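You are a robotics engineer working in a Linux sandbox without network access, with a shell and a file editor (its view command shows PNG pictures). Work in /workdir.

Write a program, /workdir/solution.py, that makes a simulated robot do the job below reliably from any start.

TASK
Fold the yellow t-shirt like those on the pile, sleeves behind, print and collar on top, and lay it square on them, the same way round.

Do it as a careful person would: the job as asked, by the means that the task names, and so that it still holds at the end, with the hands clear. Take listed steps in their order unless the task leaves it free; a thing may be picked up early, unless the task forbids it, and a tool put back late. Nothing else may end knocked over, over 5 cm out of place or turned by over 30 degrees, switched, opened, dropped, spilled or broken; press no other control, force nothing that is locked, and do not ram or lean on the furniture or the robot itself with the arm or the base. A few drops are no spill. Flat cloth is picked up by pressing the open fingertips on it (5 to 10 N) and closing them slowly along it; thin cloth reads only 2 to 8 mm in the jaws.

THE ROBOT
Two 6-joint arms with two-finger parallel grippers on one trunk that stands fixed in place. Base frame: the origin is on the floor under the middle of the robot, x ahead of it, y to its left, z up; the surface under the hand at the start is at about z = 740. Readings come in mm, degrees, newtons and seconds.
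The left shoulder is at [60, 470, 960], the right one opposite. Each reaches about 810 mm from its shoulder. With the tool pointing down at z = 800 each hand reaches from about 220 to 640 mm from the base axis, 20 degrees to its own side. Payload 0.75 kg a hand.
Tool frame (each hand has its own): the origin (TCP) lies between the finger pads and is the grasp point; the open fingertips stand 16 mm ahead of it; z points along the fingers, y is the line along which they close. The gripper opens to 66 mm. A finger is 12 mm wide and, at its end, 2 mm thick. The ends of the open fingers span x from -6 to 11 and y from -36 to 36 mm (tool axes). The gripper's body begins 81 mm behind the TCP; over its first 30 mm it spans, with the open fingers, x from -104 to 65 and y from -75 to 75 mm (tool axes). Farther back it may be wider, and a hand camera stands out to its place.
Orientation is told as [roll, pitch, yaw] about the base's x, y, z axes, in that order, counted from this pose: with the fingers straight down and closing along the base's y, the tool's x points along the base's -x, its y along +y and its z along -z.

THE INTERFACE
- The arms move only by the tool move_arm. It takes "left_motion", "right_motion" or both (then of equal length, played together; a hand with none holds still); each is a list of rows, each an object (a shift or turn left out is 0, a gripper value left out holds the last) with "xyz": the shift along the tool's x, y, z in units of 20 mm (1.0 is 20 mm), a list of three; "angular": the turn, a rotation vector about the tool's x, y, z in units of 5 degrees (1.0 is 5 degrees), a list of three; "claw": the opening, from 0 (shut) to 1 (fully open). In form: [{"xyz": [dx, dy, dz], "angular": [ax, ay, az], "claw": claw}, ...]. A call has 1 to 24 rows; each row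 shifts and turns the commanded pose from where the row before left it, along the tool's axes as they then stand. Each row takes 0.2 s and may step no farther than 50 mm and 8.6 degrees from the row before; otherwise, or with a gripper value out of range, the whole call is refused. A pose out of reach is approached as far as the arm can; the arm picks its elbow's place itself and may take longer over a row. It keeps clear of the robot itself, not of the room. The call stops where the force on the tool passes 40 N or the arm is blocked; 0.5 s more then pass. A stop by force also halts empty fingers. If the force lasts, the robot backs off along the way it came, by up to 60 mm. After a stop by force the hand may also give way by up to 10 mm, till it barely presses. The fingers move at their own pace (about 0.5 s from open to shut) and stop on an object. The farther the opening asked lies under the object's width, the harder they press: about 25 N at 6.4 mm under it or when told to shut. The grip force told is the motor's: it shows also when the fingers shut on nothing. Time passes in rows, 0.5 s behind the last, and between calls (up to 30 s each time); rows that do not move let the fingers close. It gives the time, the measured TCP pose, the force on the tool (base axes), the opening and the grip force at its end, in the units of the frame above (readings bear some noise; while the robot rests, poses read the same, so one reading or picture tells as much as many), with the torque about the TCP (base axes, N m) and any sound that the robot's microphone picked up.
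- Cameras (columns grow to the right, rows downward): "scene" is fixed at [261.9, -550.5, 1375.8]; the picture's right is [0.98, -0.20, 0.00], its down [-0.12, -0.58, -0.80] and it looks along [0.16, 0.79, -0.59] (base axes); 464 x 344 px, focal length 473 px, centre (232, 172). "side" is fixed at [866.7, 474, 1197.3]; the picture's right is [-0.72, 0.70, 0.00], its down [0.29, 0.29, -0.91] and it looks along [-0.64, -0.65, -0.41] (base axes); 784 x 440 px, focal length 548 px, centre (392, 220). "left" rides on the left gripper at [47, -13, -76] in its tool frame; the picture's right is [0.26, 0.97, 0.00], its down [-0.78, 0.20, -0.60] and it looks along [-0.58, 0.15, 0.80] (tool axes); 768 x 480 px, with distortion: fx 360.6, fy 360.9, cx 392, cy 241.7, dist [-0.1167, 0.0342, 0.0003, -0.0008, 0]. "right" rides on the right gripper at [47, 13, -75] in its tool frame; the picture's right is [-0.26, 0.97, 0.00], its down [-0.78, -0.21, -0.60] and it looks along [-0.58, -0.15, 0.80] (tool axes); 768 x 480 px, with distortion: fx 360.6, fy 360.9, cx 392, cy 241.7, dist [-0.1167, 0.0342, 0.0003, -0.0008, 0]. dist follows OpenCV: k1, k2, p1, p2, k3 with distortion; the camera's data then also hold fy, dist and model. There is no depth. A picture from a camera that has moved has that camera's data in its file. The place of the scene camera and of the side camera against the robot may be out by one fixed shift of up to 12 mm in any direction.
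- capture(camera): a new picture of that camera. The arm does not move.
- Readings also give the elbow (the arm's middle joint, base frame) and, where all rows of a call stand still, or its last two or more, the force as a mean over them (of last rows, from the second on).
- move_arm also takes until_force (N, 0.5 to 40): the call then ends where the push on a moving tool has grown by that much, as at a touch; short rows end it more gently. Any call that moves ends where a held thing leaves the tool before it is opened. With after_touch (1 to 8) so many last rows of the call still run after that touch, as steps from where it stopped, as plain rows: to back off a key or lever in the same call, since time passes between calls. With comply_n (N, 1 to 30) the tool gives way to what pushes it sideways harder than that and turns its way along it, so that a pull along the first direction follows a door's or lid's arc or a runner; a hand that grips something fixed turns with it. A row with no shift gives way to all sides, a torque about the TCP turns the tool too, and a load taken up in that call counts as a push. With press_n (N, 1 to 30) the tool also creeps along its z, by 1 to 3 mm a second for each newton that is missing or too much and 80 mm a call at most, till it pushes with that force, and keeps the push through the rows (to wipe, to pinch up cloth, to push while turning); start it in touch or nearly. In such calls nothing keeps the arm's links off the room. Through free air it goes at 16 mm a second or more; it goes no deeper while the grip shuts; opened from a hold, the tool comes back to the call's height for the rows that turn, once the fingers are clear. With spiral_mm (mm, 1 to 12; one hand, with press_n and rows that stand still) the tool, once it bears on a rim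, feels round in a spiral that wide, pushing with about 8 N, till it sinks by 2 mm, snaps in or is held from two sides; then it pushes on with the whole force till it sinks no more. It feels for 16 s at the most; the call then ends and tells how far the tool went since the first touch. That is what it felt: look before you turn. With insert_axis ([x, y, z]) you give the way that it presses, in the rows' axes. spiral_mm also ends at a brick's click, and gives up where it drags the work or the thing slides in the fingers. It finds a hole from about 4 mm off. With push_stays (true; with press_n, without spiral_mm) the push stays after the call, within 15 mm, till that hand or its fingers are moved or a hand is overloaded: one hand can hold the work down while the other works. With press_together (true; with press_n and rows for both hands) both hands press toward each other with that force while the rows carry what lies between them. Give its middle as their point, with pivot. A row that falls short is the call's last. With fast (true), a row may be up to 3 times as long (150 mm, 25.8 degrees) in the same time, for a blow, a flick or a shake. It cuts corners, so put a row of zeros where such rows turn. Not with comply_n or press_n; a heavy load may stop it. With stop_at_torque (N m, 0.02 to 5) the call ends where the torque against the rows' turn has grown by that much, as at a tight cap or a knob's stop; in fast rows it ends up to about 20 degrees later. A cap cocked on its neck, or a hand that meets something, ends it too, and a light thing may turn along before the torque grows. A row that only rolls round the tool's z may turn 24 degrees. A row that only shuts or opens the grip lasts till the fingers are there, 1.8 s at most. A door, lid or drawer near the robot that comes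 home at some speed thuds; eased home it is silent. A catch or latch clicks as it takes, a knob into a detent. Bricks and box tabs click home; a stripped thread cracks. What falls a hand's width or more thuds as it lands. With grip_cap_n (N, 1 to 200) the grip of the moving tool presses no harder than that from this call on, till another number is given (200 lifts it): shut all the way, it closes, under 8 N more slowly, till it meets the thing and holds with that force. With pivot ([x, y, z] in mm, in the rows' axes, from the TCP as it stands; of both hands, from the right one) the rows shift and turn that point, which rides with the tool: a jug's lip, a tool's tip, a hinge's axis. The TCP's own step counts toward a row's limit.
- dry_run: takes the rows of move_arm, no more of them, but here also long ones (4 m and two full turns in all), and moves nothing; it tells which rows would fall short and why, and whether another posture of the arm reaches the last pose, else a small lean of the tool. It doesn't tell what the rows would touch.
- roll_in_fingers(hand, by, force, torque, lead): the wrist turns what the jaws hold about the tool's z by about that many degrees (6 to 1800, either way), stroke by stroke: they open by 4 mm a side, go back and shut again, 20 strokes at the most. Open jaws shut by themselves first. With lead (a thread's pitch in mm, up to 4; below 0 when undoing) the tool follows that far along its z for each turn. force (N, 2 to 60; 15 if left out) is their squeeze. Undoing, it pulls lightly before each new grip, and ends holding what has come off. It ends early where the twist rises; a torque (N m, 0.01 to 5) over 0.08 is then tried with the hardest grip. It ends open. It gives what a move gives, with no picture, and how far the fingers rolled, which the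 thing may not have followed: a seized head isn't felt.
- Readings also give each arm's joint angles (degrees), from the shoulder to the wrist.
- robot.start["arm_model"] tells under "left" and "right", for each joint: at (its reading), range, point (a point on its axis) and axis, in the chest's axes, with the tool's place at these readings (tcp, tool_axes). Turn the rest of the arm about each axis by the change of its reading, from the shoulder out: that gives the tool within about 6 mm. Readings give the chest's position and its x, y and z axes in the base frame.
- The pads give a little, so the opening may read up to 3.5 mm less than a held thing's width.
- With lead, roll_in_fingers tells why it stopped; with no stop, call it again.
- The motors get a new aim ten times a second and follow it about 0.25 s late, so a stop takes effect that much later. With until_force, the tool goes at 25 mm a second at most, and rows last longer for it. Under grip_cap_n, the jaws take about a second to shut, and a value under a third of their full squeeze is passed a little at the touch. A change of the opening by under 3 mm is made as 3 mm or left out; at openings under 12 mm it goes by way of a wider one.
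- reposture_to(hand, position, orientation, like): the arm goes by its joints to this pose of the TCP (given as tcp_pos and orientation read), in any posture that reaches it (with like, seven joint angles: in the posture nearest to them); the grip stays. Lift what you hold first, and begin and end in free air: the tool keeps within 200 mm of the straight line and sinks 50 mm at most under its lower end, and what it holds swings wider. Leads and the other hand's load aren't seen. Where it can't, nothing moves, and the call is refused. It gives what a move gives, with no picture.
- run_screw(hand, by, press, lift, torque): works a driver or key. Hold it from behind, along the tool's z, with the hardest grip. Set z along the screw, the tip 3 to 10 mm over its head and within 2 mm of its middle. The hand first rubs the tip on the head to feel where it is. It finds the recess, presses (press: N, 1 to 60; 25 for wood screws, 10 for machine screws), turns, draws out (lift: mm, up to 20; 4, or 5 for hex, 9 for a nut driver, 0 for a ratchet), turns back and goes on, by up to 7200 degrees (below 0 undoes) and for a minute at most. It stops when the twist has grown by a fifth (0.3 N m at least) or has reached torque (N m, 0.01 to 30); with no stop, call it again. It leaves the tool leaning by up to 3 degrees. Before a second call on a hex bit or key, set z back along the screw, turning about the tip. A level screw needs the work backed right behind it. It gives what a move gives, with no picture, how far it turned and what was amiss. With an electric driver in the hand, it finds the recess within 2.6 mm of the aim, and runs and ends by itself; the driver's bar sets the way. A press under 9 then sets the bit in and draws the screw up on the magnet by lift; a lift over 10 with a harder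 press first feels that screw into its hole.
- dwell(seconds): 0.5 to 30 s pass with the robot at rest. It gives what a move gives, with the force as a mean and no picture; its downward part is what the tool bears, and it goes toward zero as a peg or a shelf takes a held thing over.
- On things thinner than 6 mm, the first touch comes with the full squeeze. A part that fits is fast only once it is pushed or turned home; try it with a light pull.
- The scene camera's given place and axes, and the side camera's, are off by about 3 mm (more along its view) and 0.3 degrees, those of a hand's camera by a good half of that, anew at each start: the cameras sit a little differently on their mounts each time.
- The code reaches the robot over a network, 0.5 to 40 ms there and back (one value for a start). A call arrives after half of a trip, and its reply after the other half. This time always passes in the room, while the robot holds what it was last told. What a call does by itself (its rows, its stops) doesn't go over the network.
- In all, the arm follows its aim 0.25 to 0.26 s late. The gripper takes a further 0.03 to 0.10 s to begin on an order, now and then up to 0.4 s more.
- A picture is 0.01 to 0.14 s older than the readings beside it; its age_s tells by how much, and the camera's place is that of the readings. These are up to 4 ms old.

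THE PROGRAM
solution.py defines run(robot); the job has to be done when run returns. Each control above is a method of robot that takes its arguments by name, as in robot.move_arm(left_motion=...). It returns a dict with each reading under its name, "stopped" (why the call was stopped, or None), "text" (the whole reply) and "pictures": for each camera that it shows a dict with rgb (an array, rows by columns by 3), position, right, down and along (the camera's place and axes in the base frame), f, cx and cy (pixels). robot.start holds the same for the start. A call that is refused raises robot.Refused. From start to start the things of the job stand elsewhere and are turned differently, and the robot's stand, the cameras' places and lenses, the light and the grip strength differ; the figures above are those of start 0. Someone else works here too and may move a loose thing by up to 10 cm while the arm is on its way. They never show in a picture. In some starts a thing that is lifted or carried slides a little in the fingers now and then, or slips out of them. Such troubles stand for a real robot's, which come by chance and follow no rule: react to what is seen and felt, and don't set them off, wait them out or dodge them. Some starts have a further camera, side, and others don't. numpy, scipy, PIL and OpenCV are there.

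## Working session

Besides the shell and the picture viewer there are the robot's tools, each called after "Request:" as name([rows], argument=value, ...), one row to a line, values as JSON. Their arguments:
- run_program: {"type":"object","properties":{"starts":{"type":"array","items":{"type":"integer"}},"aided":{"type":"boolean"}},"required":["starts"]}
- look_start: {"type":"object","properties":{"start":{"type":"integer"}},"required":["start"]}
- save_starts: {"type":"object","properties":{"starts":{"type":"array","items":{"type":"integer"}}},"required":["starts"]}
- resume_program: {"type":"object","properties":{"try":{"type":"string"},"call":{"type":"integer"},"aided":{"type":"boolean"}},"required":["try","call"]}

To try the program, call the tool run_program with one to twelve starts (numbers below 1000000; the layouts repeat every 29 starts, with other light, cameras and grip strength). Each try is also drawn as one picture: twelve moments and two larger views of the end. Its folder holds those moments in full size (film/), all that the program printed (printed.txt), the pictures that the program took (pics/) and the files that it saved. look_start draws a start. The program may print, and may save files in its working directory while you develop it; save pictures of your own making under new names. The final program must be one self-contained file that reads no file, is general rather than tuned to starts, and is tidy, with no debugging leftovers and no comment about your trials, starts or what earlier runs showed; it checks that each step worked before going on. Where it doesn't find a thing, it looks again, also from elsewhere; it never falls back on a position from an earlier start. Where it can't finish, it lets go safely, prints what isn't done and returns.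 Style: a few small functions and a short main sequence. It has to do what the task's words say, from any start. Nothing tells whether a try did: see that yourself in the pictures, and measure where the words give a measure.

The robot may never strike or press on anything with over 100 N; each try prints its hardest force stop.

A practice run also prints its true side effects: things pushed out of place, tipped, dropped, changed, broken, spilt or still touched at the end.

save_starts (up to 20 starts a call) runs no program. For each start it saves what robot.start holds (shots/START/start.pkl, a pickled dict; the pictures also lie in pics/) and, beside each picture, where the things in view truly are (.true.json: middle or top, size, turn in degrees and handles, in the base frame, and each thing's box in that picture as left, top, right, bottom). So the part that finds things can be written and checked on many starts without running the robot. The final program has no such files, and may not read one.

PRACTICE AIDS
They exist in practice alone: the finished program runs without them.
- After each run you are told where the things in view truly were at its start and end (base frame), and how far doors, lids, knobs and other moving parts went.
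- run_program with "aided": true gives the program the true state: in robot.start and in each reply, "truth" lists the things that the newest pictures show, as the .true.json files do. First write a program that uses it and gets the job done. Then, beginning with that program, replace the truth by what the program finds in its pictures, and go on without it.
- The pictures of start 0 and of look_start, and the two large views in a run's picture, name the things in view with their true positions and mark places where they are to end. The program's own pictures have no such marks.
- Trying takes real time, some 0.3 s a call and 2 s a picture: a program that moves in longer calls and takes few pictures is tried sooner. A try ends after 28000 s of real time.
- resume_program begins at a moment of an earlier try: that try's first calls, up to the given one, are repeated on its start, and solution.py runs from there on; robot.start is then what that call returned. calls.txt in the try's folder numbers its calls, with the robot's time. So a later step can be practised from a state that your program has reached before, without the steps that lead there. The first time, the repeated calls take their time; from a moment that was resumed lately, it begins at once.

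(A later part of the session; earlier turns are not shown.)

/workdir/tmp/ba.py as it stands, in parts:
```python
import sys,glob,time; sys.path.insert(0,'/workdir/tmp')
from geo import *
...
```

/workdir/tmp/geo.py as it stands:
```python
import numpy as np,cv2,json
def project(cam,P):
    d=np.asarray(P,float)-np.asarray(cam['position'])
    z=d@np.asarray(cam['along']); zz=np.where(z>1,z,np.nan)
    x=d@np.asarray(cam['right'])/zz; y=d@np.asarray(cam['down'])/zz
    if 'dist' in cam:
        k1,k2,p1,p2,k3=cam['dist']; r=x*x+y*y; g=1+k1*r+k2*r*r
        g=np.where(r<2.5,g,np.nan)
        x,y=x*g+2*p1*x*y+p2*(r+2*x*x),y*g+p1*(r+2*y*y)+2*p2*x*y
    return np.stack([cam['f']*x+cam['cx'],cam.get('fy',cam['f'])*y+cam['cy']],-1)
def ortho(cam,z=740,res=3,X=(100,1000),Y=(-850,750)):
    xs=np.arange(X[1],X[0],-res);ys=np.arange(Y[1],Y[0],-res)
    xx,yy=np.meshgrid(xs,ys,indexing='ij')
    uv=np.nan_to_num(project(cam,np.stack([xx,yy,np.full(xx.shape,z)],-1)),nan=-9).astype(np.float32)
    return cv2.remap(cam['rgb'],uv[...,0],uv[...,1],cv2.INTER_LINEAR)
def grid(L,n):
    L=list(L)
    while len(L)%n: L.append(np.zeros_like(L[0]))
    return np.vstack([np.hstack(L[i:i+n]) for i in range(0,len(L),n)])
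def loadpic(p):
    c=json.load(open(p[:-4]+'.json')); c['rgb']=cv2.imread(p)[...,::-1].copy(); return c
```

```bash
cd /workdir; cat > dev/base.py <<'E'
import time
import cv2
import numpy as np
from scipy.spatial.transform import Rotation as Rot

DOWN = np.diag([-1.0, 1.0, -1.0])
HANDS = ("left", "right")
TABLE = 740.0
SH = {"left": np.array([60., 470, 960]), "right": np.array([60., -470, 960])}
LOG = open("log.txt", "w")
def log(*a):
    print(*a, file=LOG, flush=True)

def rpy(r, p, y):
    return Rot.from_euler("xyz", [r, p, y], degrees=True).as_matrix() @ DOWN

def to_rpy(R):
    return Rot.from_matrix(R @ DOWN).as_euler("xyz", degrees=True)

def lean(az, tilt, yaw=None):
    yaw = az if yaw is None else yaw
    ax = np.array([np.sin(np.radians(az)), -np.cos(np.radians(az)), 0])
    return Rot.from_rotvec(ax * np.radians(tilt)).as_matrix() @ rpy(0, 0, yaw)

def bearing(v):
    return np.degrees(np.arctan2(v[1], v[0]))

def wrap(a, period=360):
    return (a + period / 2) % period - period / 2

def slack(h, p, R):
    d = np.asarray(p, float) - 200 * R[:, 2] - SH[h]
    r, D = np.hypot(d[0], d[1]), np.linalg.norm(d)
    if D > 603: return 595 - D
    phi = np.arctan2(r, d[2])
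    up = phi - np.arccos(np.clip((306**2 + D * D - 300**2) / (612 * D), -1, 1))
    fo = phi + np.arccos(np.clip((300**2 + D * D - 306**2) / (600 * D), -1, 1))
    f = np.array([d[0] / r * np.sin(fo), d[1] / r * np.sin(fo), np.cos(fo)])
    j5 = np.degrees(np.arccos(np.clip(f @ R[:, 2], -1, 1)))
    return min(595 - D, 2 * (67.5 - (np.degrees(up) - 11.3)), 2 * (120 - j5), 2 * (j5 - 12))

def natural(h, p, yaw=None, tmin=0, tmax=110):
    az = bearing(np.asarray(p) - SH[h])
    best = None
    for t in range(tmin, tmax + 1, 2):
        R = lean(az, t, yaw)
        s = slack(h, p, R)
        if s >= 0: return R
        if best is None or s > best[0]: best = (s, R)
    log("UNREACHABLE", h, p, best[0])
    return best[1]

def level(h, p, yaw, tmax=46):
    """least tilt about the closing axis, with the yaw (mod 180) nearest to the wish"""
    az = bearing(np.asarray(p) - SH[h])
    rel = wrap(yaw - az, 180)
    for cut in range(0, 91, 5):
        y = az + np.sign(rel) * max(abs(rel) - cut, 0)
        for t in range(0, tmax + 1, 2):
            R = lean(y, t)
            if slack(h, p, R) >= 0: return R
    log("UNREACHABLE level", h, p)
    return lean(az, tmax)

class Bot:
    def __init__(s, robot):
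        s.r = robot
        s.last = robot.start
        s.cmd = {h: s.pose(h) for h in HANDS}
        s.truth = None
    def pose(s, h):
        return np.array(s.last[h + "_tcp_pos"], float), rpy(*s.last[h + "_orientation"])
    def rows(s, h, pts, n_each, claw=None):
        p, R = s.cmd[h]
        out = []
        for k, ((q, Q), n) in enumerate(zip(pts, n_each)):
            q = np.array(q, float)
            p0, rv = p.copy(), Rot.from_matrix(R.T @ Q).as_rotvec() / n
            for i in range(1, n + 1):
                pi = p0 + (q - p0) * i / n
                row = {"xyz": list(R.T @ (pi - p) / 20), "angular": list(np.degrees(rv) / 5)}
                c = claw[k] if isinstance(claw, list) else claw
                if c is not None: row["claw"] = c
                out.append(row)
                p, R = pi, R @ Rot.from_rotvec(rv).as_matrix()
        s.cmd[h] = (p, R)
        return out
    def go(s, left=None, right=None, step=49, claw=None, turn=8.4, **kw):
        T = {h: ([t] if isinstance(t, tuple) else t) for h, t in zip(HANDS, (left, right)) if t is not None}
        k = max(len(t) for t in T.values())
        ns = [1] * k
        for h in T:
            p, R = s.cmd[h]
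            T[h] = list(T[h]) + [(None, None)] * (k - len(T[h]))
            for i, (q, Q) in enumerate(T[h]):
                q = p if q is None else np.array(q, float); Q = R if Q is None else Q
                T[h][i] = (q, Q)
                a = np.degrees(Rot.from_matrix(R.T @ Q).magnitude())
                st = step[i] if isinstance(step, list) else step
                ns[i] = max(ns[i], int(np.ceil(np.linalg.norm(q - p) / st)), int(np.ceil(a / turn)))
                p, R = q, Q
        rows = {h: s.rows(h, T[h], ns, claw.get(h) if isinstance(claw, dict) else claw) for h in T}
        n = sum(ns)
        for i in range(0, n, 24):
            s.call("move_arm", **{h + "_motion": rows[h][i:i + 24] for h in T}, **kw)
            if s.last["stopped"] or "out of reach" in s.last["text"]:
                for h in T: s.cmd[h] = s.pose(h)
                break
        return s.last
    def call(s, name, **kw):
        t = time.time()
        s.last = getattr(s.r, name)(**kw)
        L = s.last
        log(f"[{name} real {time.time()-t:.1f} t={L['t']}] stop={L['stopped']}", [l for l in L['text'].split('\n') if ':' not in l[:32] and 'joints allow' not in l])
        for h in HANDS:
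            if h + "_motion" in kw or kw.get("hand") == h:
                log("   ", h, len(kw.get(h + "_motion", [])), "cmd", s.cmd[h][0].round(), to_rpy(s.cmd[h][1]).round(), "is", L[h + "_tcp_pos"], L[h + "_orientation"], "F", L[h + "_force"], "w", L[h + "_gripper_width"], L[h + "_gripper_force"])
        return L
    def snap(s, *cams):
        out = []
        for c in cams:
            r = s.r.capture(camera=c)
            out.append(r["pictures"][c])
            for t in r.get("truth") or []:
                if "own_corners" in t: s.truth = t
        if s.truth: log("[capture]", cams, {k: s.truth[k] for k in ("own_corners", "neck", "lies_open", "top_z")})
        return out
    def width(s, h):
        return s.last[h + "_gripper_width"]

def nat(h, p, **k):
    return (np.array(p, float), natural(h, p, **k))

def pinch(b, spots, depth=8, close=(.75, .5, .25, 0, 0), opening=1.0):
    """spots: hand -> (xy, yaw)"""
    path = {}
    for h, (xy, yaw) in spots.items():
        R = level(h, [xy[0], xy[1], 756], yaw)
        tip = np.array([xy[0], xy[1], TABLE])
        low = min((R @ [x, 0, 16])[2] for x in (-6, 11))
        p = tip - R[:, 2] * 16; p[2] = TABLE - low
        path[h] = [(p + [0, 0, 50], R), (p - [0, 0, depth], R)] + [(p - [0, 0, depth + .05 * (i + 1)], R) for i in range(len(close))]
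    b.go(**path, claw=[opening, opening] + [c * opening for c in close], step=[49, 20] + [49] * len(close))
E
cat > dev/e3.py <<'E'
def run(robot):
    b = Bot(robot)
    th = [t for t in robot.start['truth'] if 'own_corners' in t][0]
    c = np.array(th['centre'])
    var = int(c[0]) % 2
    log('variant', var)
    see = lambda: b.snap('scene', 'side')
    own = lambda: np.array(b.truth['own_corners'])
    R = level('left', [c[0], c[1], 815], 0)
    b.go(left=([c[0], c[1], 900], R), right=nat('right', [350, -200, 1000]))
    b.go(left=[([c[0], c[1], 815], R)] + [([c[0], c[1], 815 - .1 * i], R) for i in range(1, 5)], claw=[1, .6, .3, 0, 0], step=30)
    b.go(left=[nat('left', [c[0], c[1], 1000]), nat('left', [400, 40, 1260], tmin=50)])
    see()
    b.go(left=[nat('left', [400, 100, 1160], tmin=40), nat('left', [400, 300, 1050], tmin=20)], right=[nat('right', [400, -80, 900], yaw=70)])
    see(); b.snap('right')
    o = own(); A = int(o[:, 1].argmin())
    log('take', A)
    pinch(b, {'right': (o[A, :2] + [0, 20], 90)})
    b.snap('right')
    b.go(right=[nat('right', [400, 0, 900]), nat('right', [400, 30, 1200], tmin=50), nat('right', [400, 50, 1460], tmin=80)], left=[nat('left', [380, 350, 1080]), nat('left', [380, 400, 1050]), nat('left', [380, 350, 1000], yaw=-70)], claw={'left': 1})
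    see(); b.snap('left')
    o = own(); S = int(o[:, 2].argmin()); drop = o[S, 2] - TABLE
    log('take', S)
    b.go(right=[nat('right', [400, 0, 1460 - drop - 60], tmin=60), nat('right', [400, -180, 1460 - drop - 190], tmin=50)], left=[nat('left', [400, 200, 900], yaw=-70)])
    see(); b.snap('left')
    o = own()
    pinch(b, {'left': (o[S, :2] + [0, -20], 90)})
    b.snap('left')
    b.go(left=[nat('left', [400, 150, 900]), nat('left', [480, 380, 1250], tmin=50)], right=[(None, None), nat('right', [480, -200, 1250], tmin=50)])
    see()
    b.go(left=[nat('left', [600, 380, 1120], tmin=40), nat('left', [450, 380, 900], tmin=20), nat('left', [320, 380, 790])],
         right=[nat('right', [600, -200, 1120], tmin=40), nat('right', [450, -200, 900], tmin=20), nat('right', [320, -200, 790])])
    see()
    b.go(left=[(None, None), nat('left', [330, 330, 1250])], right=[(None, None), nat('right', [330, -150, 1200], tmin=10)], claw=1)
    see(); b.snap('left', 'right')
    print(b.last['t'])
E
cat dev/base.py dev/e3.py > solution.py
```

```text
(no output)
```

Request:
run_program(starts=[18,11,9,21], aided=true)

```text
start 18: the program ran to its end; ended at 44 s after 32 calls; force stops 0; side effects: none; picture: runs/006_start18/film.png
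truly, at the start (base frame, mm): yellow t-shirt middle [478.0, 199.0, 777.0], its own corners (two of the hem, then the upper outer ends) [[461.0, 243.0, 741.0], [489.0, 202.0, 742.0], [435.0, 103.0, 741.0], [448.0, 169.0, 741.0]], the middle of its top edge [465.0, 169.0, 801.0], 16% lying open; folded yellow t-shirt middle [463.0, -450.0, 771.0], turned -117.0 degrees; folded yellow t-shirt middle [473.0, -446.0, 750.0], turned -120.0 degrees
truly, at the end (base frame, mm): yellow t-shirt middle [505.0, -165.0, 762.0], its own corners (two of the hem, then the upper outer ends) [[317.0, -217.0, 746.0], [322.0, -186.0, 765.0], [593.0, -210.0, 741.0], [613.0, -219.0, 741.0]], the middle of its top edge [443.0, -103.0, 742.0], 24% lying open
43.6

start 11: the program ran to its end; ended at 36 s after 32 calls; force stops 0; side effects: none; picture: runs/006_start11/film.png
truly, at the start (base frame, mm): yellow t-shirt middle [463.0, 129.0, 777.0], its own corners (two of the hem, then the upper outer ends) [[454.0, 175.0, 741.0], [474.0, 129.0, 742.0], [403.0, 41.0, 741.0], [428.0, 105.0, 741.0]], the middle of its top edge [444.0, 101.0, 801.0], 16% lying open; folded yellow t-shirt middle [473.0, -420.0, 771.0], turned -104.0 degrees; folded yellow t-shirt middle [483.0, -421.0, 750.0], turned -107.0 degrees
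truly, at the end (base frame, mm): yellow t-shirt middle [449.0, 108.0, 761.0], its own corners (two of the hem, then the upper outer ends) [[425.0, -161.0, 743.0], [359.0, 36.0, 742.0], [453.0, 256.0, 756.0], [536.0, 114.0, 743.0]], the middle of its top edge [525.0, 194.0, 745.0], 30% lying open
35.4

start 9: the program ran to its end; ended at 37 s after 32 calls; force stops 0; side effects: none; picture: runs/006_start9/film.png
truly, at the start (base frame, mm): yellow t-shirt middle [440.0, 193.0, 777.0], its own corners (two of the hem, then the upper outer ends) [[429.0, 239.0, 741.0], [452.0, 194.0, 742.0], [385.0, 103.0, 741.0], [407.0, 168.0, 741.0]], the middle of its top edge [423.0, 165.0, 801.0], 16% lying open; folded yellow t-shirt middle [513.0, -432.0, 771.0], turned -110.0 degrees; folded yellow t-shirt middle [523.0, -430.0, 750.0], turned -113.0 degrees
truly, at the end (base frame, mm): yellow t-shirt middle [393.0, 79.0, 748.0], its own corners (two of the hem, then the upper outer ends) [[317.0, -222.0, 757.0], [469.0, 37.0, 746.0], [341.0, 315.0, 749.0], [620.0, -1.0, 749.0]], the middle of its top edge [485.0, 243.0, 742.0], 57% lying open
37.0

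start 21: the program ran to its end; ended at 43 s after 32 calls; force stops 0; side effects: none; picture: runs/006_start21/film.png
truly, at the start (base frame, mm): yellow t-shirt middle [461.0, 219.0, 777.0], its own corners (two of the hem, then the upper outer ends) [[458.0, 266.0, 741.0], [472.0, 217.0, 742.0], [389.0, 140.0, 741.0], [422.0, 200.0, 741.0]], the middle of its top edge [438.0, 194.0, 801.0], 16% lying open; folded yellow t-shirt middle [441.0, -382.0, 771.0], turned -103.0 degrees; folded yellow t-shirt middle [451.0, -385.0, 750.0], turned -105.0 degrees
truly, at the end (base frame, mm): yellow t-shirt middle [391.0, 91.0, 747.0], its own corners (two of the hem, then the upper outer ends) [[312.0, -204.0, 742.0], [442.0, 49.0, 742.0], [352.0, 351.0, 752.0], [610.0, -7.0, 751.0]], the middle of its top edge [506.0, 241.0, 742.0], 62% lying open
42.8
```

```bash
cd /workdir/runs; ls 006*; cut -c1-220 006_start18/log.txt
```

```text
006_start11:
calls.txt
film
film.png
log.txt
pics
printed.txt
solution.py

006_start18:
calls.txt
film
film.png
log.txt
pics
printed.txt
solution.py

006_start21:
calls.txt
film
film.png
log.txt
pics
printed.txt
solution.py

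006_start9:
calls.txt
film
film.png
log.txt
pics
printed.txt
solution.py
variant 0
[move_arm real 1.7 t=1.8] stop=None []
    left 6 cmd [478. 199. 900.] [-0.  0. -0.] is [472.8, 201.0, 900.0] [-0.3, 0.7, 0.4] F [-6.8, 4.8, -0.7] w 65.9 0.1
    right 6 cmd [ 350. -200. 1000.] [ 0.  0. 43.] is [350.4, -198.2, 1000.0] [0.0, 0.2, 42.8] F [3.2, 4.6, 0.9] w 65.9 0.1
[move_arm real 30.7 t=6.0] stop=None []
    left 7 cmd [478. 199. 815.] [0. 0. 0.] is [478.3, 196.9, 816.4] [-0.7, 0.2, 0.2] F [-2.2, 2.1, 1.8] w 3.8 33.2
[move_arm real 20.3 t=8.7] stop=None []
    left 11 cmd [ 400.   40. 1260.] [ -0. -50. -52.] is [398.7, 43.0, 1252.8] [-0.6, -48.5, -50.9] F [-3.8, 4.4, -6.8] w 3.5 32.7
[capture] ('scene', 'side') {'own_corners': [[412.0, 13.0, 804.0], [389.0, -52.0, 854.0], [388.0, -39.0, 1097.0], [357.0, 50.0, 968.0]], 'neck': [406.0, 25.0, 1209.0], 'lies_open': 0.09, 'top_z': 1281.0}
[move_arm real 14.5 t=11.1] stop=None []
    left 9 cmd [ 400.  300. 1050.] [  0. -20. -27.] is [400.8, 297.2, 1046.7] [-0.9, -19.6, -26.3] F [5.7, -4.3, 0.8] w 3.5 33.1
    right 9 cmd [400. -80. 900.] [ 0.  0. 70.] is [401.1, -81.6, 900.9] [0.0, 0.0, 69.4] F [-6.6, -7.9, -0.7] w 65.9 0.1
[capture] ('scene', 'side') {'own_corners': [[385.0, 94.0, 745.0], [386.0, 93.0, 761.0], [444.0, 245.0, 861.0], [342.0, 313.0, 771.0]], 'neck': [394.0, 288.0, 998.0], 'lies_open': 0.16, 'top_z': 1062.0}
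[capture] ('right',) {'own_corners': [[385.0, 95.0, 745.0], [386.0, 94.0, 761.0], [444.0, 243.0, 861.0], [342.0, 314.0, 771.0]], 'neck': [394.0, 288.0, 998.0], 'lies_open': 0.16, 'top_z': 1062.0}
take 1
[move_arm real 50.0 t=20.3] stop=None []
    right 13 cmd [386. 106. 751.] [  0. -30.  90.] is [387.2, 111.9, 758.7] [-0.4, -30.3, 90.4] F [-4.6, -5.6, 4.6] w 7.7 7.1
[capture] ('right',) {'own_corners': [[391.0, 108.0, 742.0], [388.0, 103.0, 766.0], [437.0, 238.0, 862.0], [337.0, 303.0, 771.0]], 'neck': [393.0, 289.0, 998.0], 'lies_open': 0.15, 'top_z': 1061.0}
UNREACHABLE right [400, 50, 1460] -16.61074416228007
[move_arm real 35.6 t=25.2] stop=None ['right hand out of reach, approached as far as the arm can: row 21 (row 21: the arm is stretched; short by 10.0 mm and 2.0 degrees)']
    left 21 cmd [ 380.  350. 1000.] [ -0.  -0. -70.] is [380.9, 351.9, 1003.6] [-0.2, -1.0, -69.1] F [0.6, 0.6, 2.4] w 65.6 0.1
    right 21 cmd [ 400.   50. 1460.] [ 180.  -70. -123.] is [400.1, 47.2, 1447.0] [-179.0, -73.0, -124.4] F [-0.6, -3.0, -1.4] w 7.4 5.8
[capture] ('scene', 'side') {'own_corners': [[413.0, 56.0, 1439.0], [399.0, 38.0, 1455.0], [465.0, 41.0, 1123.0], [455.0, 32.0, 1102.0]], 'neck': [436.0, 158.0, 1029.0], 'lies_open': 0.08, 'top_z': 1479.0}
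[capture] ('left',) {'own_corners': [[413.0, 56.0, 1439.0], [399.0, 38.0, 1455.0], [466.0, 41.0, 1123.0], [455.0, 31.0, 1103.0]], 'neck': [435.0, 158.0, 1029.0], 'lies_open': 0.08, 'top_z': 1479.0}
take 3
[move_arm real 50.3 t=28.9] stop=None []
    left 14 cmd [400. 200. 900.] [  0.   0. -70.] is [394.7, 202.3, 895.2] [-0.5, 0.8, -71.1] F [-4.7, 4.8, 0.0] w 65.6 0.1
    right 14 cmd [ 400. -180.  907.] [  0. -54.  40.] is [402.7, -166.0, 904.7] [1.0, -54.3, 40.3] F [3.4, 3.7, -4.1] w 7.4 4.9
[capture] ('scene', 'side') {'own_corners': [[407.0, -168.0, 886.0], [404.0, -167.0, 914.0], [467.0, 5.0, 744.0], [456.0, -9.0, 741.0]], 'neck': [422.0, 117.0, 742.0], 'lies_open': 0.2, 'top_z': 920.0}
[capture] ('left',) {'own_corners': [[407.0, -168.0, 886.0], [404.0, -168.0, 914.0], [467.0, 5.0, 744.0], [456.0, -9.0, 741.0]], 'neck': [422.0, 117.0, 742.0], 'lies_open': 0.2, 'top_z': 920.0}
[move_arm real 113.1 t=33.0] stop=stopped in row 12 (left hand): the held thing left the tool; the commanded pose is now the measured one []
    left 14 cmd [456. -24. 750.] [  0. -18. -90.] is [452.4, -37.8, 773.0] [1.6, -20.2, -91.3] F [6.9, -7.8, 3.0] w 14.7 2.9
[capture] ('left',) {'own_corners': [[406.0, -169.0, 885.0], [403.0, -168.0, 914.0], [491.0, -15.0, 743.0], [482.0, -31.0, 741.0]], 'neck': [443.0, 104.0, 757.0], 'lies_open': 0.19, 'top_z': 920.0}
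[move_arm real 107.0 t=36.8] stop=None []
    left 16 cmd [ 480.  380. 1250.] [  0. -50. -12.] is [479.0, 384.1, 1238.6] [-0.8, -48.4, -11.5] F [-0.2, -0.5, -2.4] w 14.7 0.1
    right 16 cmd [ 480. -200. 1250.] [  0. -50.  33.] is [480.7, -191.1, 1243.4] [0.8, -49.7, 33.2] F [-5.5, -3.9, -7.3] w 7.4 5.0
[capture] ('scene', 'side') {'own_corners': [[484.0, -193.0, 1225.0], [486.0, -187.0, 1253.0], [535.0, -202.0, 870.0], [557.0, -233.0, 871.0]], 'neck': [499.0, -134.0, 780.0], 'lies_open': 0.1, 'top_z': 1258.0}
[move_arm real 48.4 t=40.1] stop=None []
    left 14 cmd [320. 380. 790.] [ -0.   0. -19.] is [324.0, 379.5, 794.7] [-0.8, -1.1, -18.5] F [1.4, 0.0, 2.6] w 14.7 0.1
    right 14 cmd [ 320. -200.  790.] [ 0. -0. 46.] is [329.6, -185.5, 790.9] [0.3, -1.5, 46.5] F [1.3, 0.1, 2.0] w 7.4 5.2
[capture] ('scene', 'side') {'own_corners': [[323.0, -197.0, 777.0], [335.0, -177.0, 796.0], [593.0, -210.0, 741.0], [613.0, -219.0, 741.0]], 'neck': [442.0, -103.0, 742.0], 'lies_open': 0.23, 'top_z': 814.0}
[move_arm real 38.9 t=43.6] stop=None []
    left 11 cmd [ 330.  330. 1250.] [ -0.  -8. -27.] is [325.6, 334.8, 1251.7] [-0.4, -7.9, -27.2] F [-3.1, 3.6, -7.4] w 65.6 0.0
    right 11 cmd [ 330. -150. 1200.] [  0. -10.  50.] is [333.8, -143.3, 1194.3] [0.3, -10.0, 50.4] F [-5.7, -6.4, -7.0] w 65.9 0.0
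[capture] ('scene', 'side') {'own_corners': [[317.0, -217.0, 746.0], [322.0, -186.0, 765.0], [593.0, -210.0, 741.0], [613.0, -219.0, 741.0]], 'neck': [443.0, -103.0, 742.0], 'lies_open': 0.24, 'top_z': 809.0}
[capture] ('left', 'right') {'own_corners': [[317.0, -217.0, 746.0], [322.0, -186.0, 765.0], [593.0, -210.0, 741.0], [613.0, -219.0, 741.0]], 'neck': [443.0, -103.0, 742.0], 'lies_open': 0.24, 'top_z': 809.0}
```

```bash
cd /workdir; cat > tmp/sheet.py <<'E'
import sys,glob; sys.path.insert(0,'/workdir/tmp')
from geo import *
# usage: sheet.py ncols w pattern...
n,w=int(sys.argv[1]),int(sys.argv[2]); L=[]
for p in sys.argv[3:]:
    for f in sorted(glob.glob(p)):
        im=cv2.imread(f); h=w*2//3; s=min(w/im.shape[1],h/im.shape[0]); im=cv2.resize(im,None,fx=s,fy=s,interpolation=cv2.INTER_AREA)
        o=np.zeros((h,w,3),np.uint8); o[:im.shape[0],:im.shape[1]]=im[:h,:w]
        cv2.putText(o,f.split('/')[-3].split('start')[-1]+':'+f.split('/')[-1][:-4],(3,14),0,.45,(0,255,0),1); L.append(o)
cv2.imwrite('/workdir/tmp/a.png',grid(L,n))
E
python3 tmp/sheet.py 5 400 'runs/006_start21/pics/0[0-9][1-9]*.png' 'runs/006_start21/pics/0[1-9]0*.png'; grep -h "capture\|stop=s" runs/006_start21/log.txt | cut -c1-250
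```

```text
[capture] ('scene', 'side') {'own_corners': [[486.0, 0.0, 827.0], [414.0, 22.0, 899.0], [386.0, -14.0, 1112.0], [384.0, 54.0, 955.0]], 'neck': [400.0, 27.0, 1209.0], 'lies_open': 0.09, 'top_z': 1279.0}
[capture] ('scene', 'side') {'own_corners': [[466.0, 107.0, 743.0], [372.0, 235.0, 743.0], [363.0, 251.0, 903.0], [361.0, 329.0, 754.0]], 'neck': [388.0, 296.0, 1000.0], 'lies_open': 0.17, 'top_z': 1064.0}
[capture] ('right',) {'own_corners': [[466.0, 107.0, 743.0], [372.0, 235.0, 743.0], [363.0, 252.0, 902.0], [360.0, 327.0, 754.0]], 'neck': [388.0, 296.0, 1000.0], 'lies_open': 0.17, 'top_z': 1064.0}
[capture] ('right',) {'own_corners': [[465.0, 117.0, 741.0], [372.0, 235.0, 743.0], [366.0, 252.0, 901.0], [360.0, 323.0, 753.0]], 'neck': [387.0, 296.0, 999.0], 'lies_open': 0.17, 'top_z': 1063.0}
[capture] ('scene', 'side') {'own_corners': [[409.0, 61.0, 1438.0], [466.0, 7.0, 1143.0], [408.0, 153.0, 910.0], [454.0, 19.0, 1090.0]], 'neck': [400.0, 97.0, 980.0], 'lies_open': 0.09, 'top_z': 1460.0}
[capture] ('left',) {'own_corners': [[409.0, 61.0, 1438.0], [467.0, 7.0, 1144.0], [410.0, 151.0, 910.0], [456.0, 18.0, 1091.0]], 'neck': [400.0, 93.0, 980.0], 'lies_open': 0.09, 'top_z': 1461.0}
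[capture] ('scene', 'side') {'own_corners': [[401.0, -174.0, 1078.0], [358.0, -216.0, 770.0], [340.0, 105.0, 741.0], [436.0, -78.0, 741.0]], 'neck': [399.0, -3.0, 742.0], 'lies_open': 0.2, 'top_z': 1100.0}
[capture] ('left',) {'own_corners': [[401.0, -174.0, 1078.0], [365.0, -221.0, 770.0], [340.0, 105.0, 741.0], [437.0, -78.0, 741.0]], 'neck': [400.0, -3.0, 742.0], 'lies_open': 0.2, 'top_z': 1100.0}
[capture] ('left',) {'own_corners': [[400.0, -175.0, 1078.0], [378.0, -232.0, 770.0], [340.0, 98.0, 741.0], [437.0, -79.0, 741.0]], 'neck': [398.0, -3.0, 742.0], 'lies_open': 0.19, 'top_z': 1100.0}
[capture] ('scene', 'side') {'own_corners': [[474.0, -190.0, 1230.0], [468.0, 60.0, 1056.0], [483.0, 364.0, 1209.0], [529.0, -2.0, 922.0]], 'neck': [507.0, 242.0, 1011.0], 'lies_open': 0.17, 'top_z': 1253.0}
[capture] ('scene', 'side') {'own_corners': [[318.0, -197.0, 785.0], [440.0, 56.0, 742.0], [306.0, 381.0, 771.0], [608.0, -7.0, 751.0]], 'neck': [512.0, 245.0, 742.0], 'lies_open': 0.59, 'top_z': 805.0}
[capture] ('scene', 'side') {'own_corners': [[312.0, -204.0, 742.0], [442.0, 49.0, 742.0], [352.0, 351.0, 752.0], [610.0, -7.0, 751.0]], 'neck': [506.0, 241.0, 742.0], 'lies_open': 0.62, 'top_z': 776.0}
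[capture] ('left', 'right') {'own_corners': [[312.0, -204.0, 742.0], [442.0, 49.0, 742.0], [352.0, 351.0, 752.0], [610.0, -7.0, 751.0]], 'neck': [506.0, 241.0, 742.0], 'lies_open': 0.62, 'top_z': 776.0}
```

View /workdir/tmp/a.png

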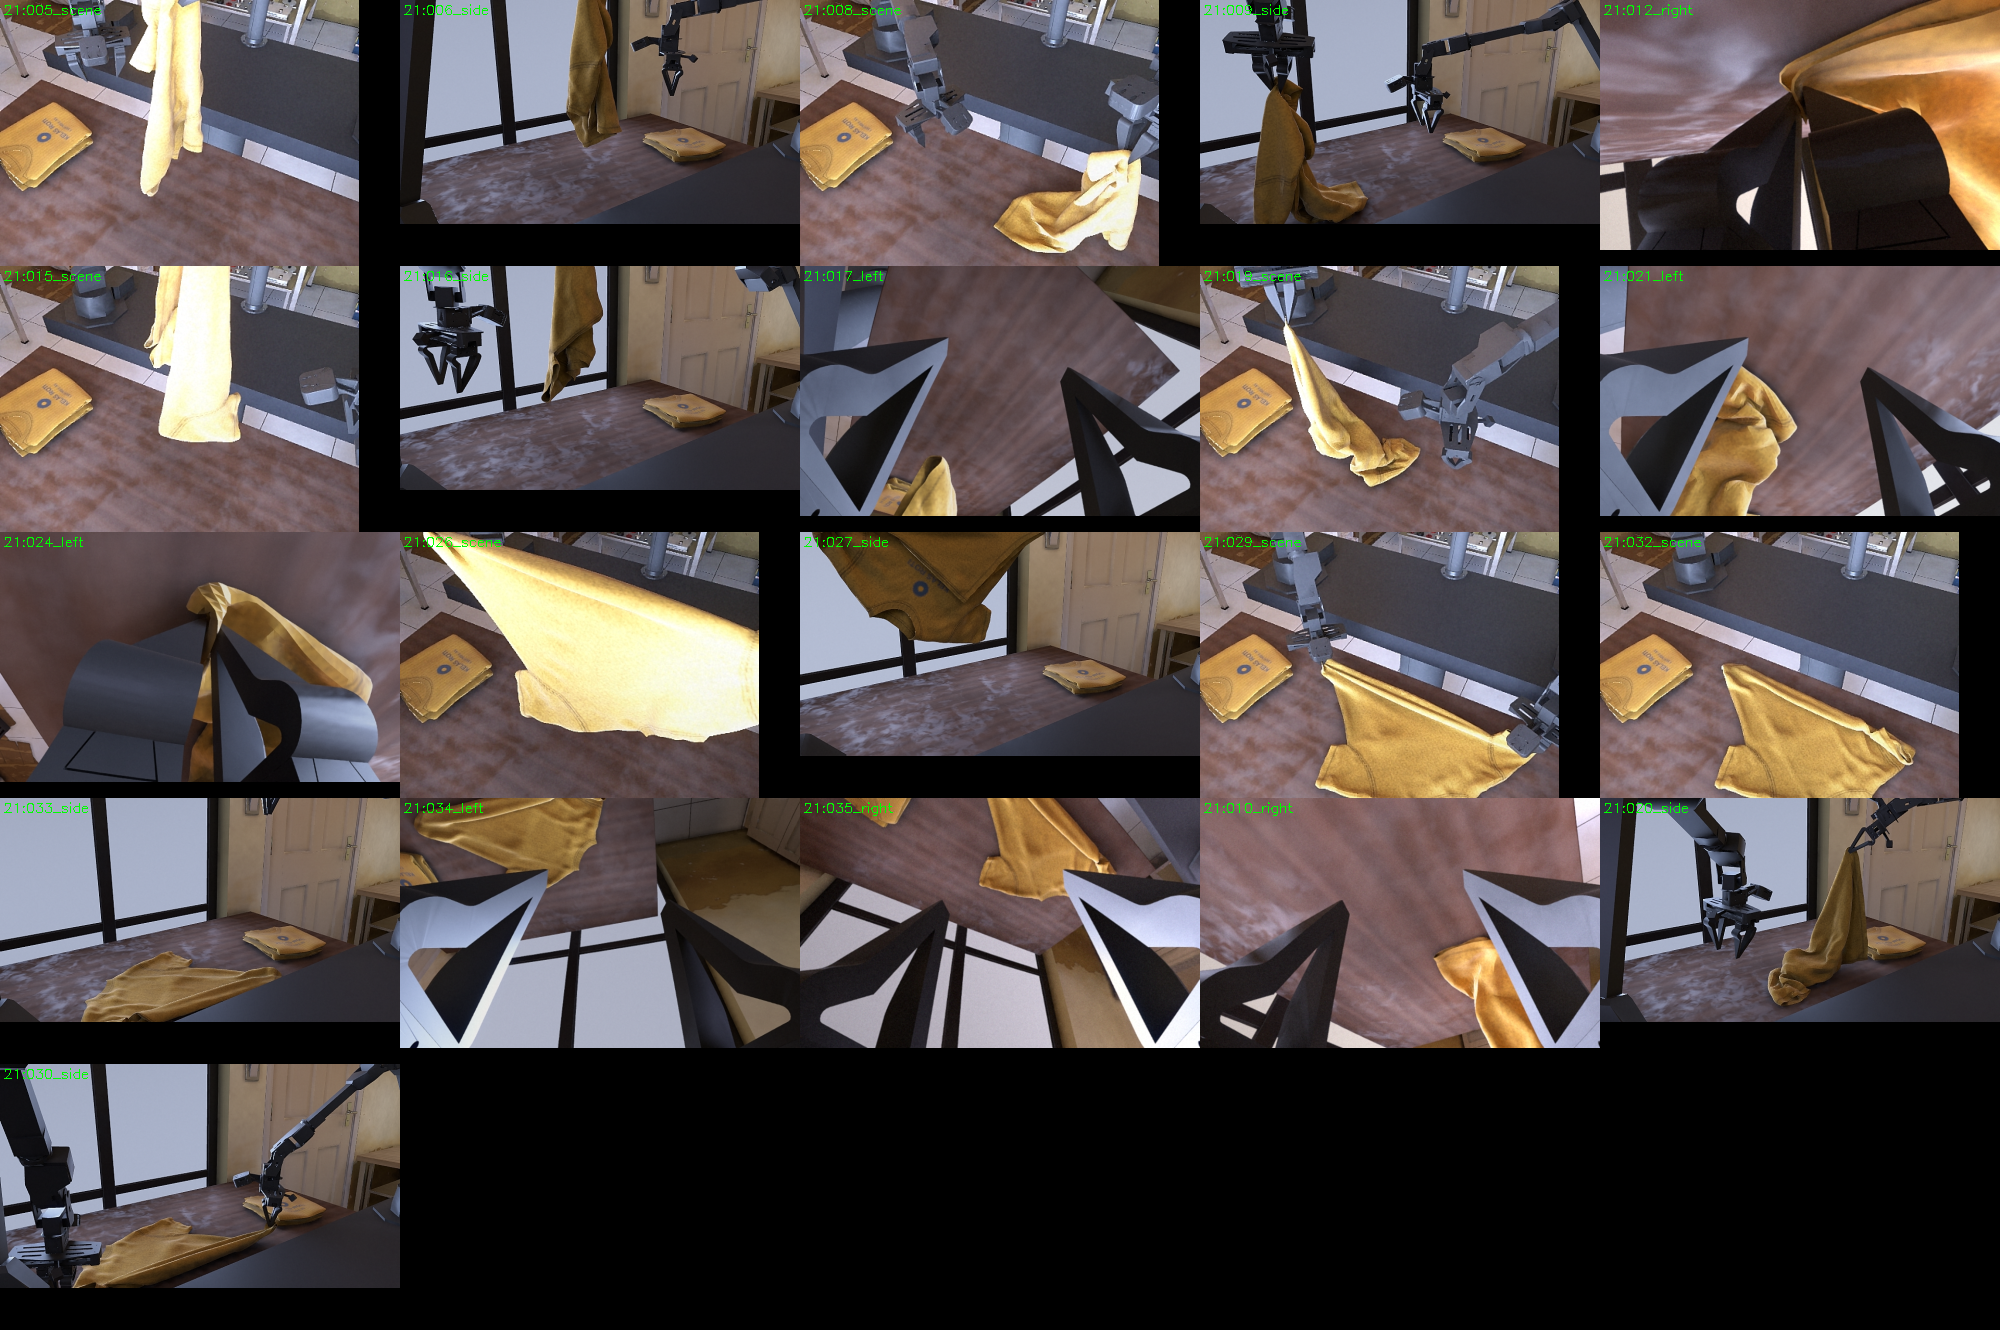

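```bash
cd /workdir; cat > tmp/m4.py <<'E'
import sys,glob; sys.path.insert(0,'/workdir/tmp')
from geo import *
L=[]
for s in (21,9,11):
    for f in sorted(glob.glob(f'runs/006_start{s}/pics/*scene.png'))[-1:]+sorted(glob.glob(f'runs/006_start{s}/pics/*left.png'))[-1:]:
        im=ortho(loadpic(f),z=743,res=1,X=(230,700),Y=(-560,420)).copy()
        for x in range(300,700,100): cv2.line(im,(0,700-x),(980,700-x),(0,160,0))
        for y in range(-500,420,100): cv2.line(im,(420-y,0),(420-y,470),(0,160,0) if y else (255,0,0))
        L.append(im)
cv2.imwrite('tmp/a.png',grid(L,2)[...,::-1])
E
python3 tmp/m4.py; grep -h "capture\|stop=s" runs/006_start11/log.txt | cut -c1-200; grep -A2 "move_arm" runs/006_start21/log.txt | grep -v capture| cut -c1-170
```

```text
[capture] ('scene', 'side') {'own_corners': [[459.0, 16.0, 800.0], [400.0, 24.0, 887.0], [382.0, -45.0, 1116.0], [349.0, 32.0, 957.0]], 'neck': [400.0, 14.0, 1210.0], 'lies_open': 0.1, 'top_z': 1276.0
[capture] ('scene', 'side') {'own_corners': [[438.0, 106.0, 742.0], [371.0, 176.0, 742.0], [394.0, 231.0, 902.0], [351.0, 335.0, 763.0]], 'neck': [392.0, 284.0, 1007.0], 'lies_open': 0.17, 'top_z': 10
[capture] ('right',) {'own_corners': [[438.0, 106.0, 742.0], [371.0, 176.0, 742.0], [391.0, 229.0, 903.0], [351.0, 334.0, 763.0]], 'neck': [392.0, 284.0, 1007.0], 'lies_open': 0.17, 'top_z': 1065.0}
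[capture] ('right',) {'own_corners': [[447.0, 116.0, 746.0], [384.0, 167.0, 742.0], [394.0, 225.0, 904.0], [349.0, 315.0, 762.0]], 'neck': [392.0, 284.0, 1006.0], 'lies_open': 0.16, 'top_z': 1065.0}
[capture] ('scene', 'side') {'own_corners': [[416.0, 58.0, 1434.0], [401.0, 42.0, 1338.0], [462.0, 145.0, 1025.0], [458.0, 50.0, 1045.0]], 'neck': [432.0, 68.0, 986.0], 'lies_open': 0.1, 'top_z': 1456
[capture] ('left',) {'own_corners': [[416.0, 58.0, 1434.0], [403.0, 43.0, 1338.0], [464.0, 144.0, 1025.0], [457.0, 48.0, 1046.0]], 'neck': [434.0, 67.0, 986.0], 'lies_open': 0.1, 'top_z': 1456.0}
[capture] ('scene', 'side') {'own_corners': [[413.0, -104.0, 1015.0], [397.0, -84.0, 797.0], [436.0, 98.0, 741.0], [483.0, -3.0, 741.0]], 'neck': [437.0, 21.0, 742.0], 'lies_open': 0.16, 'top_z': 1030
[capture] ('left',) {'own_corners': [[413.0, -104.0, 1015.0], [397.0, -84.0, 797.0], [436.0, 98.0, 741.0], [483.0, -3.0, 741.0]], 'neck': [437.0, 21.0, 742.0], 'lies_open': 0.16, 'top_z': 1030.0}
[capture] ('left',) {'own_corners': [[412.0, -105.0, 1015.0], [379.0, -77.0, 797.0], [445.0, 89.0, 741.0], [489.0, -11.0, 741.0]], 'neck': [444.0, 15.0, 742.0], 'lies_open': 0.15, 'top_z': 1029.0}
[capture] ('scene', 'side') {'own_corners': [[414.0, -106.0, 1018.0], [361.0, 6.0, 827.0], [393.0, 183.0, 910.0], [488.0, 116.0, 778.0]], 'neck': [476.0, 165.0, 869.0], 'lies_open': 0.19, 'top_z': 103
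[capture] ('scene', 'side') {'own_corners': [[414.0, -109.0, 1016.0], [392.0, 40.0, 850.0], [422.0, 212.0, 936.0], [540.0, 109.0, 744.0]], 'neck': [507.0, 201.0, 902.0], 'lies_open': 0.19, 'top_z': 10
[capture] ('scene', 'side') {'own_corners': [[425.0, -161.0, 743.0], [359.0, 36.0, 742.0], [453.0, 256.0, 756.0], [536.0, 114.0, 743.0]], 'neck': [525.0, 194.0, 745.0], 'lies_open': 0.3, 'top_z': 816.
[capture] ('left', 'right') {'own_corners': [[425.0, -161.0, 743.0], [359.0, 36.0, 742.0], [453.0, 256.0, 756.0], [536.0, 114.0, 743.0]], 'neck': [525.0, 194.0, 745.0], 'lies_open': 0.3, 'top_z': 816.
[move_arm real 1.9 t=1.8] stop=None []
    left 6 cmd [461. 219. 900.] [ 0.  0. -0.] is [461.3, 216.4, 905.4] [-0.7, -0.4, 0.2] F [0.6, -0.8, 2.8] w 66.0 0.0
    right 6 cmd [ 350. -200. 1000.] [ 0.  0. 43.] is [349.8, -197.5, 998.4] [-0.1, 0.3, 42.7] F [5.8, 5.2, 2.3] w 66.0 0.1
[move_arm real 29.6 t=5.3] stop=None []
    left 7 cmd [461. 219. 815.] [0. 0. 0.] is [462.5, 215.4, 819.1] [-0.7, -0.4, 0.1] F [-0.9, 0.0, 2.2] w 8.2 32.3
[move_arm real 31.8 t=8.1] stop=None []
    left 11 cmd [ 400.   40. 1260.] [  0. -50. -52.] is [398.6, 43.0, 1257.0] [-0.8, -49.3, -50.8] F [-5.8, 8.0, -9.0] w 7.6 31.0
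[move_arm real 24.8 t=10.6] stop=None []
    left 9 cmd [ 400.  300. 1050.] [ -0. -20. -27.] is [400.2, 297.8, 1047.6] [-0.6, -20.0, -26.5] F [5.3, -2.8, 1.8] w 7.3 30.7
    right 9 cmd [400. -80. 900.] [ 0.  0. 70.] is [400.2, -82.1, 900.2] [0.0, 0.2, 69.6] F [-6.6, -8.3, -1.2] w 66.0 0.1
--
[move_arm real 48.1 t=15.3] stop=None []
    right 14 cmd [460. 117. 751.] [  0. -46.  56.] is [462.9, 120.6, 758.8] [-0.3, -46.7, 55.9] F [0.8, -0.6, 4.8] w 2.6 33.2
--
[move_arm real 49.5 t=20.2] stop=None ['right hand out of reach, approached as far as the arm can: row 21 (row 21: the arm is stretched; short by 13.0 mm and 2.0 degrees)
    left 21 cmd [ 380.  350. 1000.] [  0.   0. -70.] is [381.5, 351.2, 1004.7] [0.2, -1.1, -69.3] F [0.7, 0.6, 2.7] w 65.3 0.0
    right 21 cmd [ 400.   50. 1460.] [ 180.  -70. -123.] is [401.6, 47.5, 1445.5] [-180.0, -73.2, -123.6] F [-2.2, -3.6, -1.9] w 2.6 33.0
--
[move_arm real 52.9 t=23.2] stop=None []
    left 11 cmd [400. 200. 900.] [  0.   0. -70.] is [394.7, 202.8, 894.9] [-0.7, 1.0, -70.8] F [-6.0, 5.2, 0.3] w 65.3 0.1
    right 11 cmd [ 400. -180. 1100.] [ -0. -50.  40.] is [401.4, -173.2, 1096.6] [0.6, -50.1, 40.4] F [4.4, 4.8, 1.6] w 2.6 33.0
--
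[move_arm real 149.5 t=32.0] stop=None []
    left 12 cmd [340.  85. 748.] [  0.   0. -90.] is [343.0, 81.7, 758.1] [1.3, -0.7, -90.8] F [-2.1, 3.3, 16.0] w 4.3 11.5
[move_arm real 69.0 t=35.6] stop=None []
    left 15 cmd [ 480.  380. 1250.] [ -0. -50. -12.] is [480.6, 367.8, 1233.7] [-0.5, -47.6, -13.7] F [-0.9, -3.0, -4.8] w 4.0 9.7
    right 15 cmd [ 480. -200. 1250.] [ -0. -50.  33.] is [472.8, -191.3, 1247.9] [1.3, -50.3, 33.4] F [-6.3, -1.5, -8.5] w 2.6 32.8
--
[move_arm real 48.3 t=39.0] stop=None []
    left 14 cmd [320. 380. 790.] [ -0.   0. -19.] is [321.7, 376.7, 792.1] [-0.3, -0.6, -19.8] F [1.6, -3.2, 2.0] w 4.0 10.1
    right 14 cmd [ 320. -200.  790.] [-0.  0. 46.] is [327.6, -184.9, 798.5] [0.2, -2.6, 46.5] F [1.4, 4.1, 1.5] w 2.6 33.0
--
[move_arm real 38.4 t=42.8] stop=None []
    left 11 cmd [ 330.  330. 1250.] [ -0.  -8. -27.] is [328.6, 329.7, 1245.8] [0.0, -7.0, -27.9] F [-4.8, 3.0, -7.3] w 65.7 0.0
    right 11 cmd [ 330. -150. 1200.] [ -0. -10.  50.] is [330.5, -150.5, 1200.1] [0.1, -10.9, 49.7] F [-5.6, -6.4, -6.8] w 66.0 0.0
```

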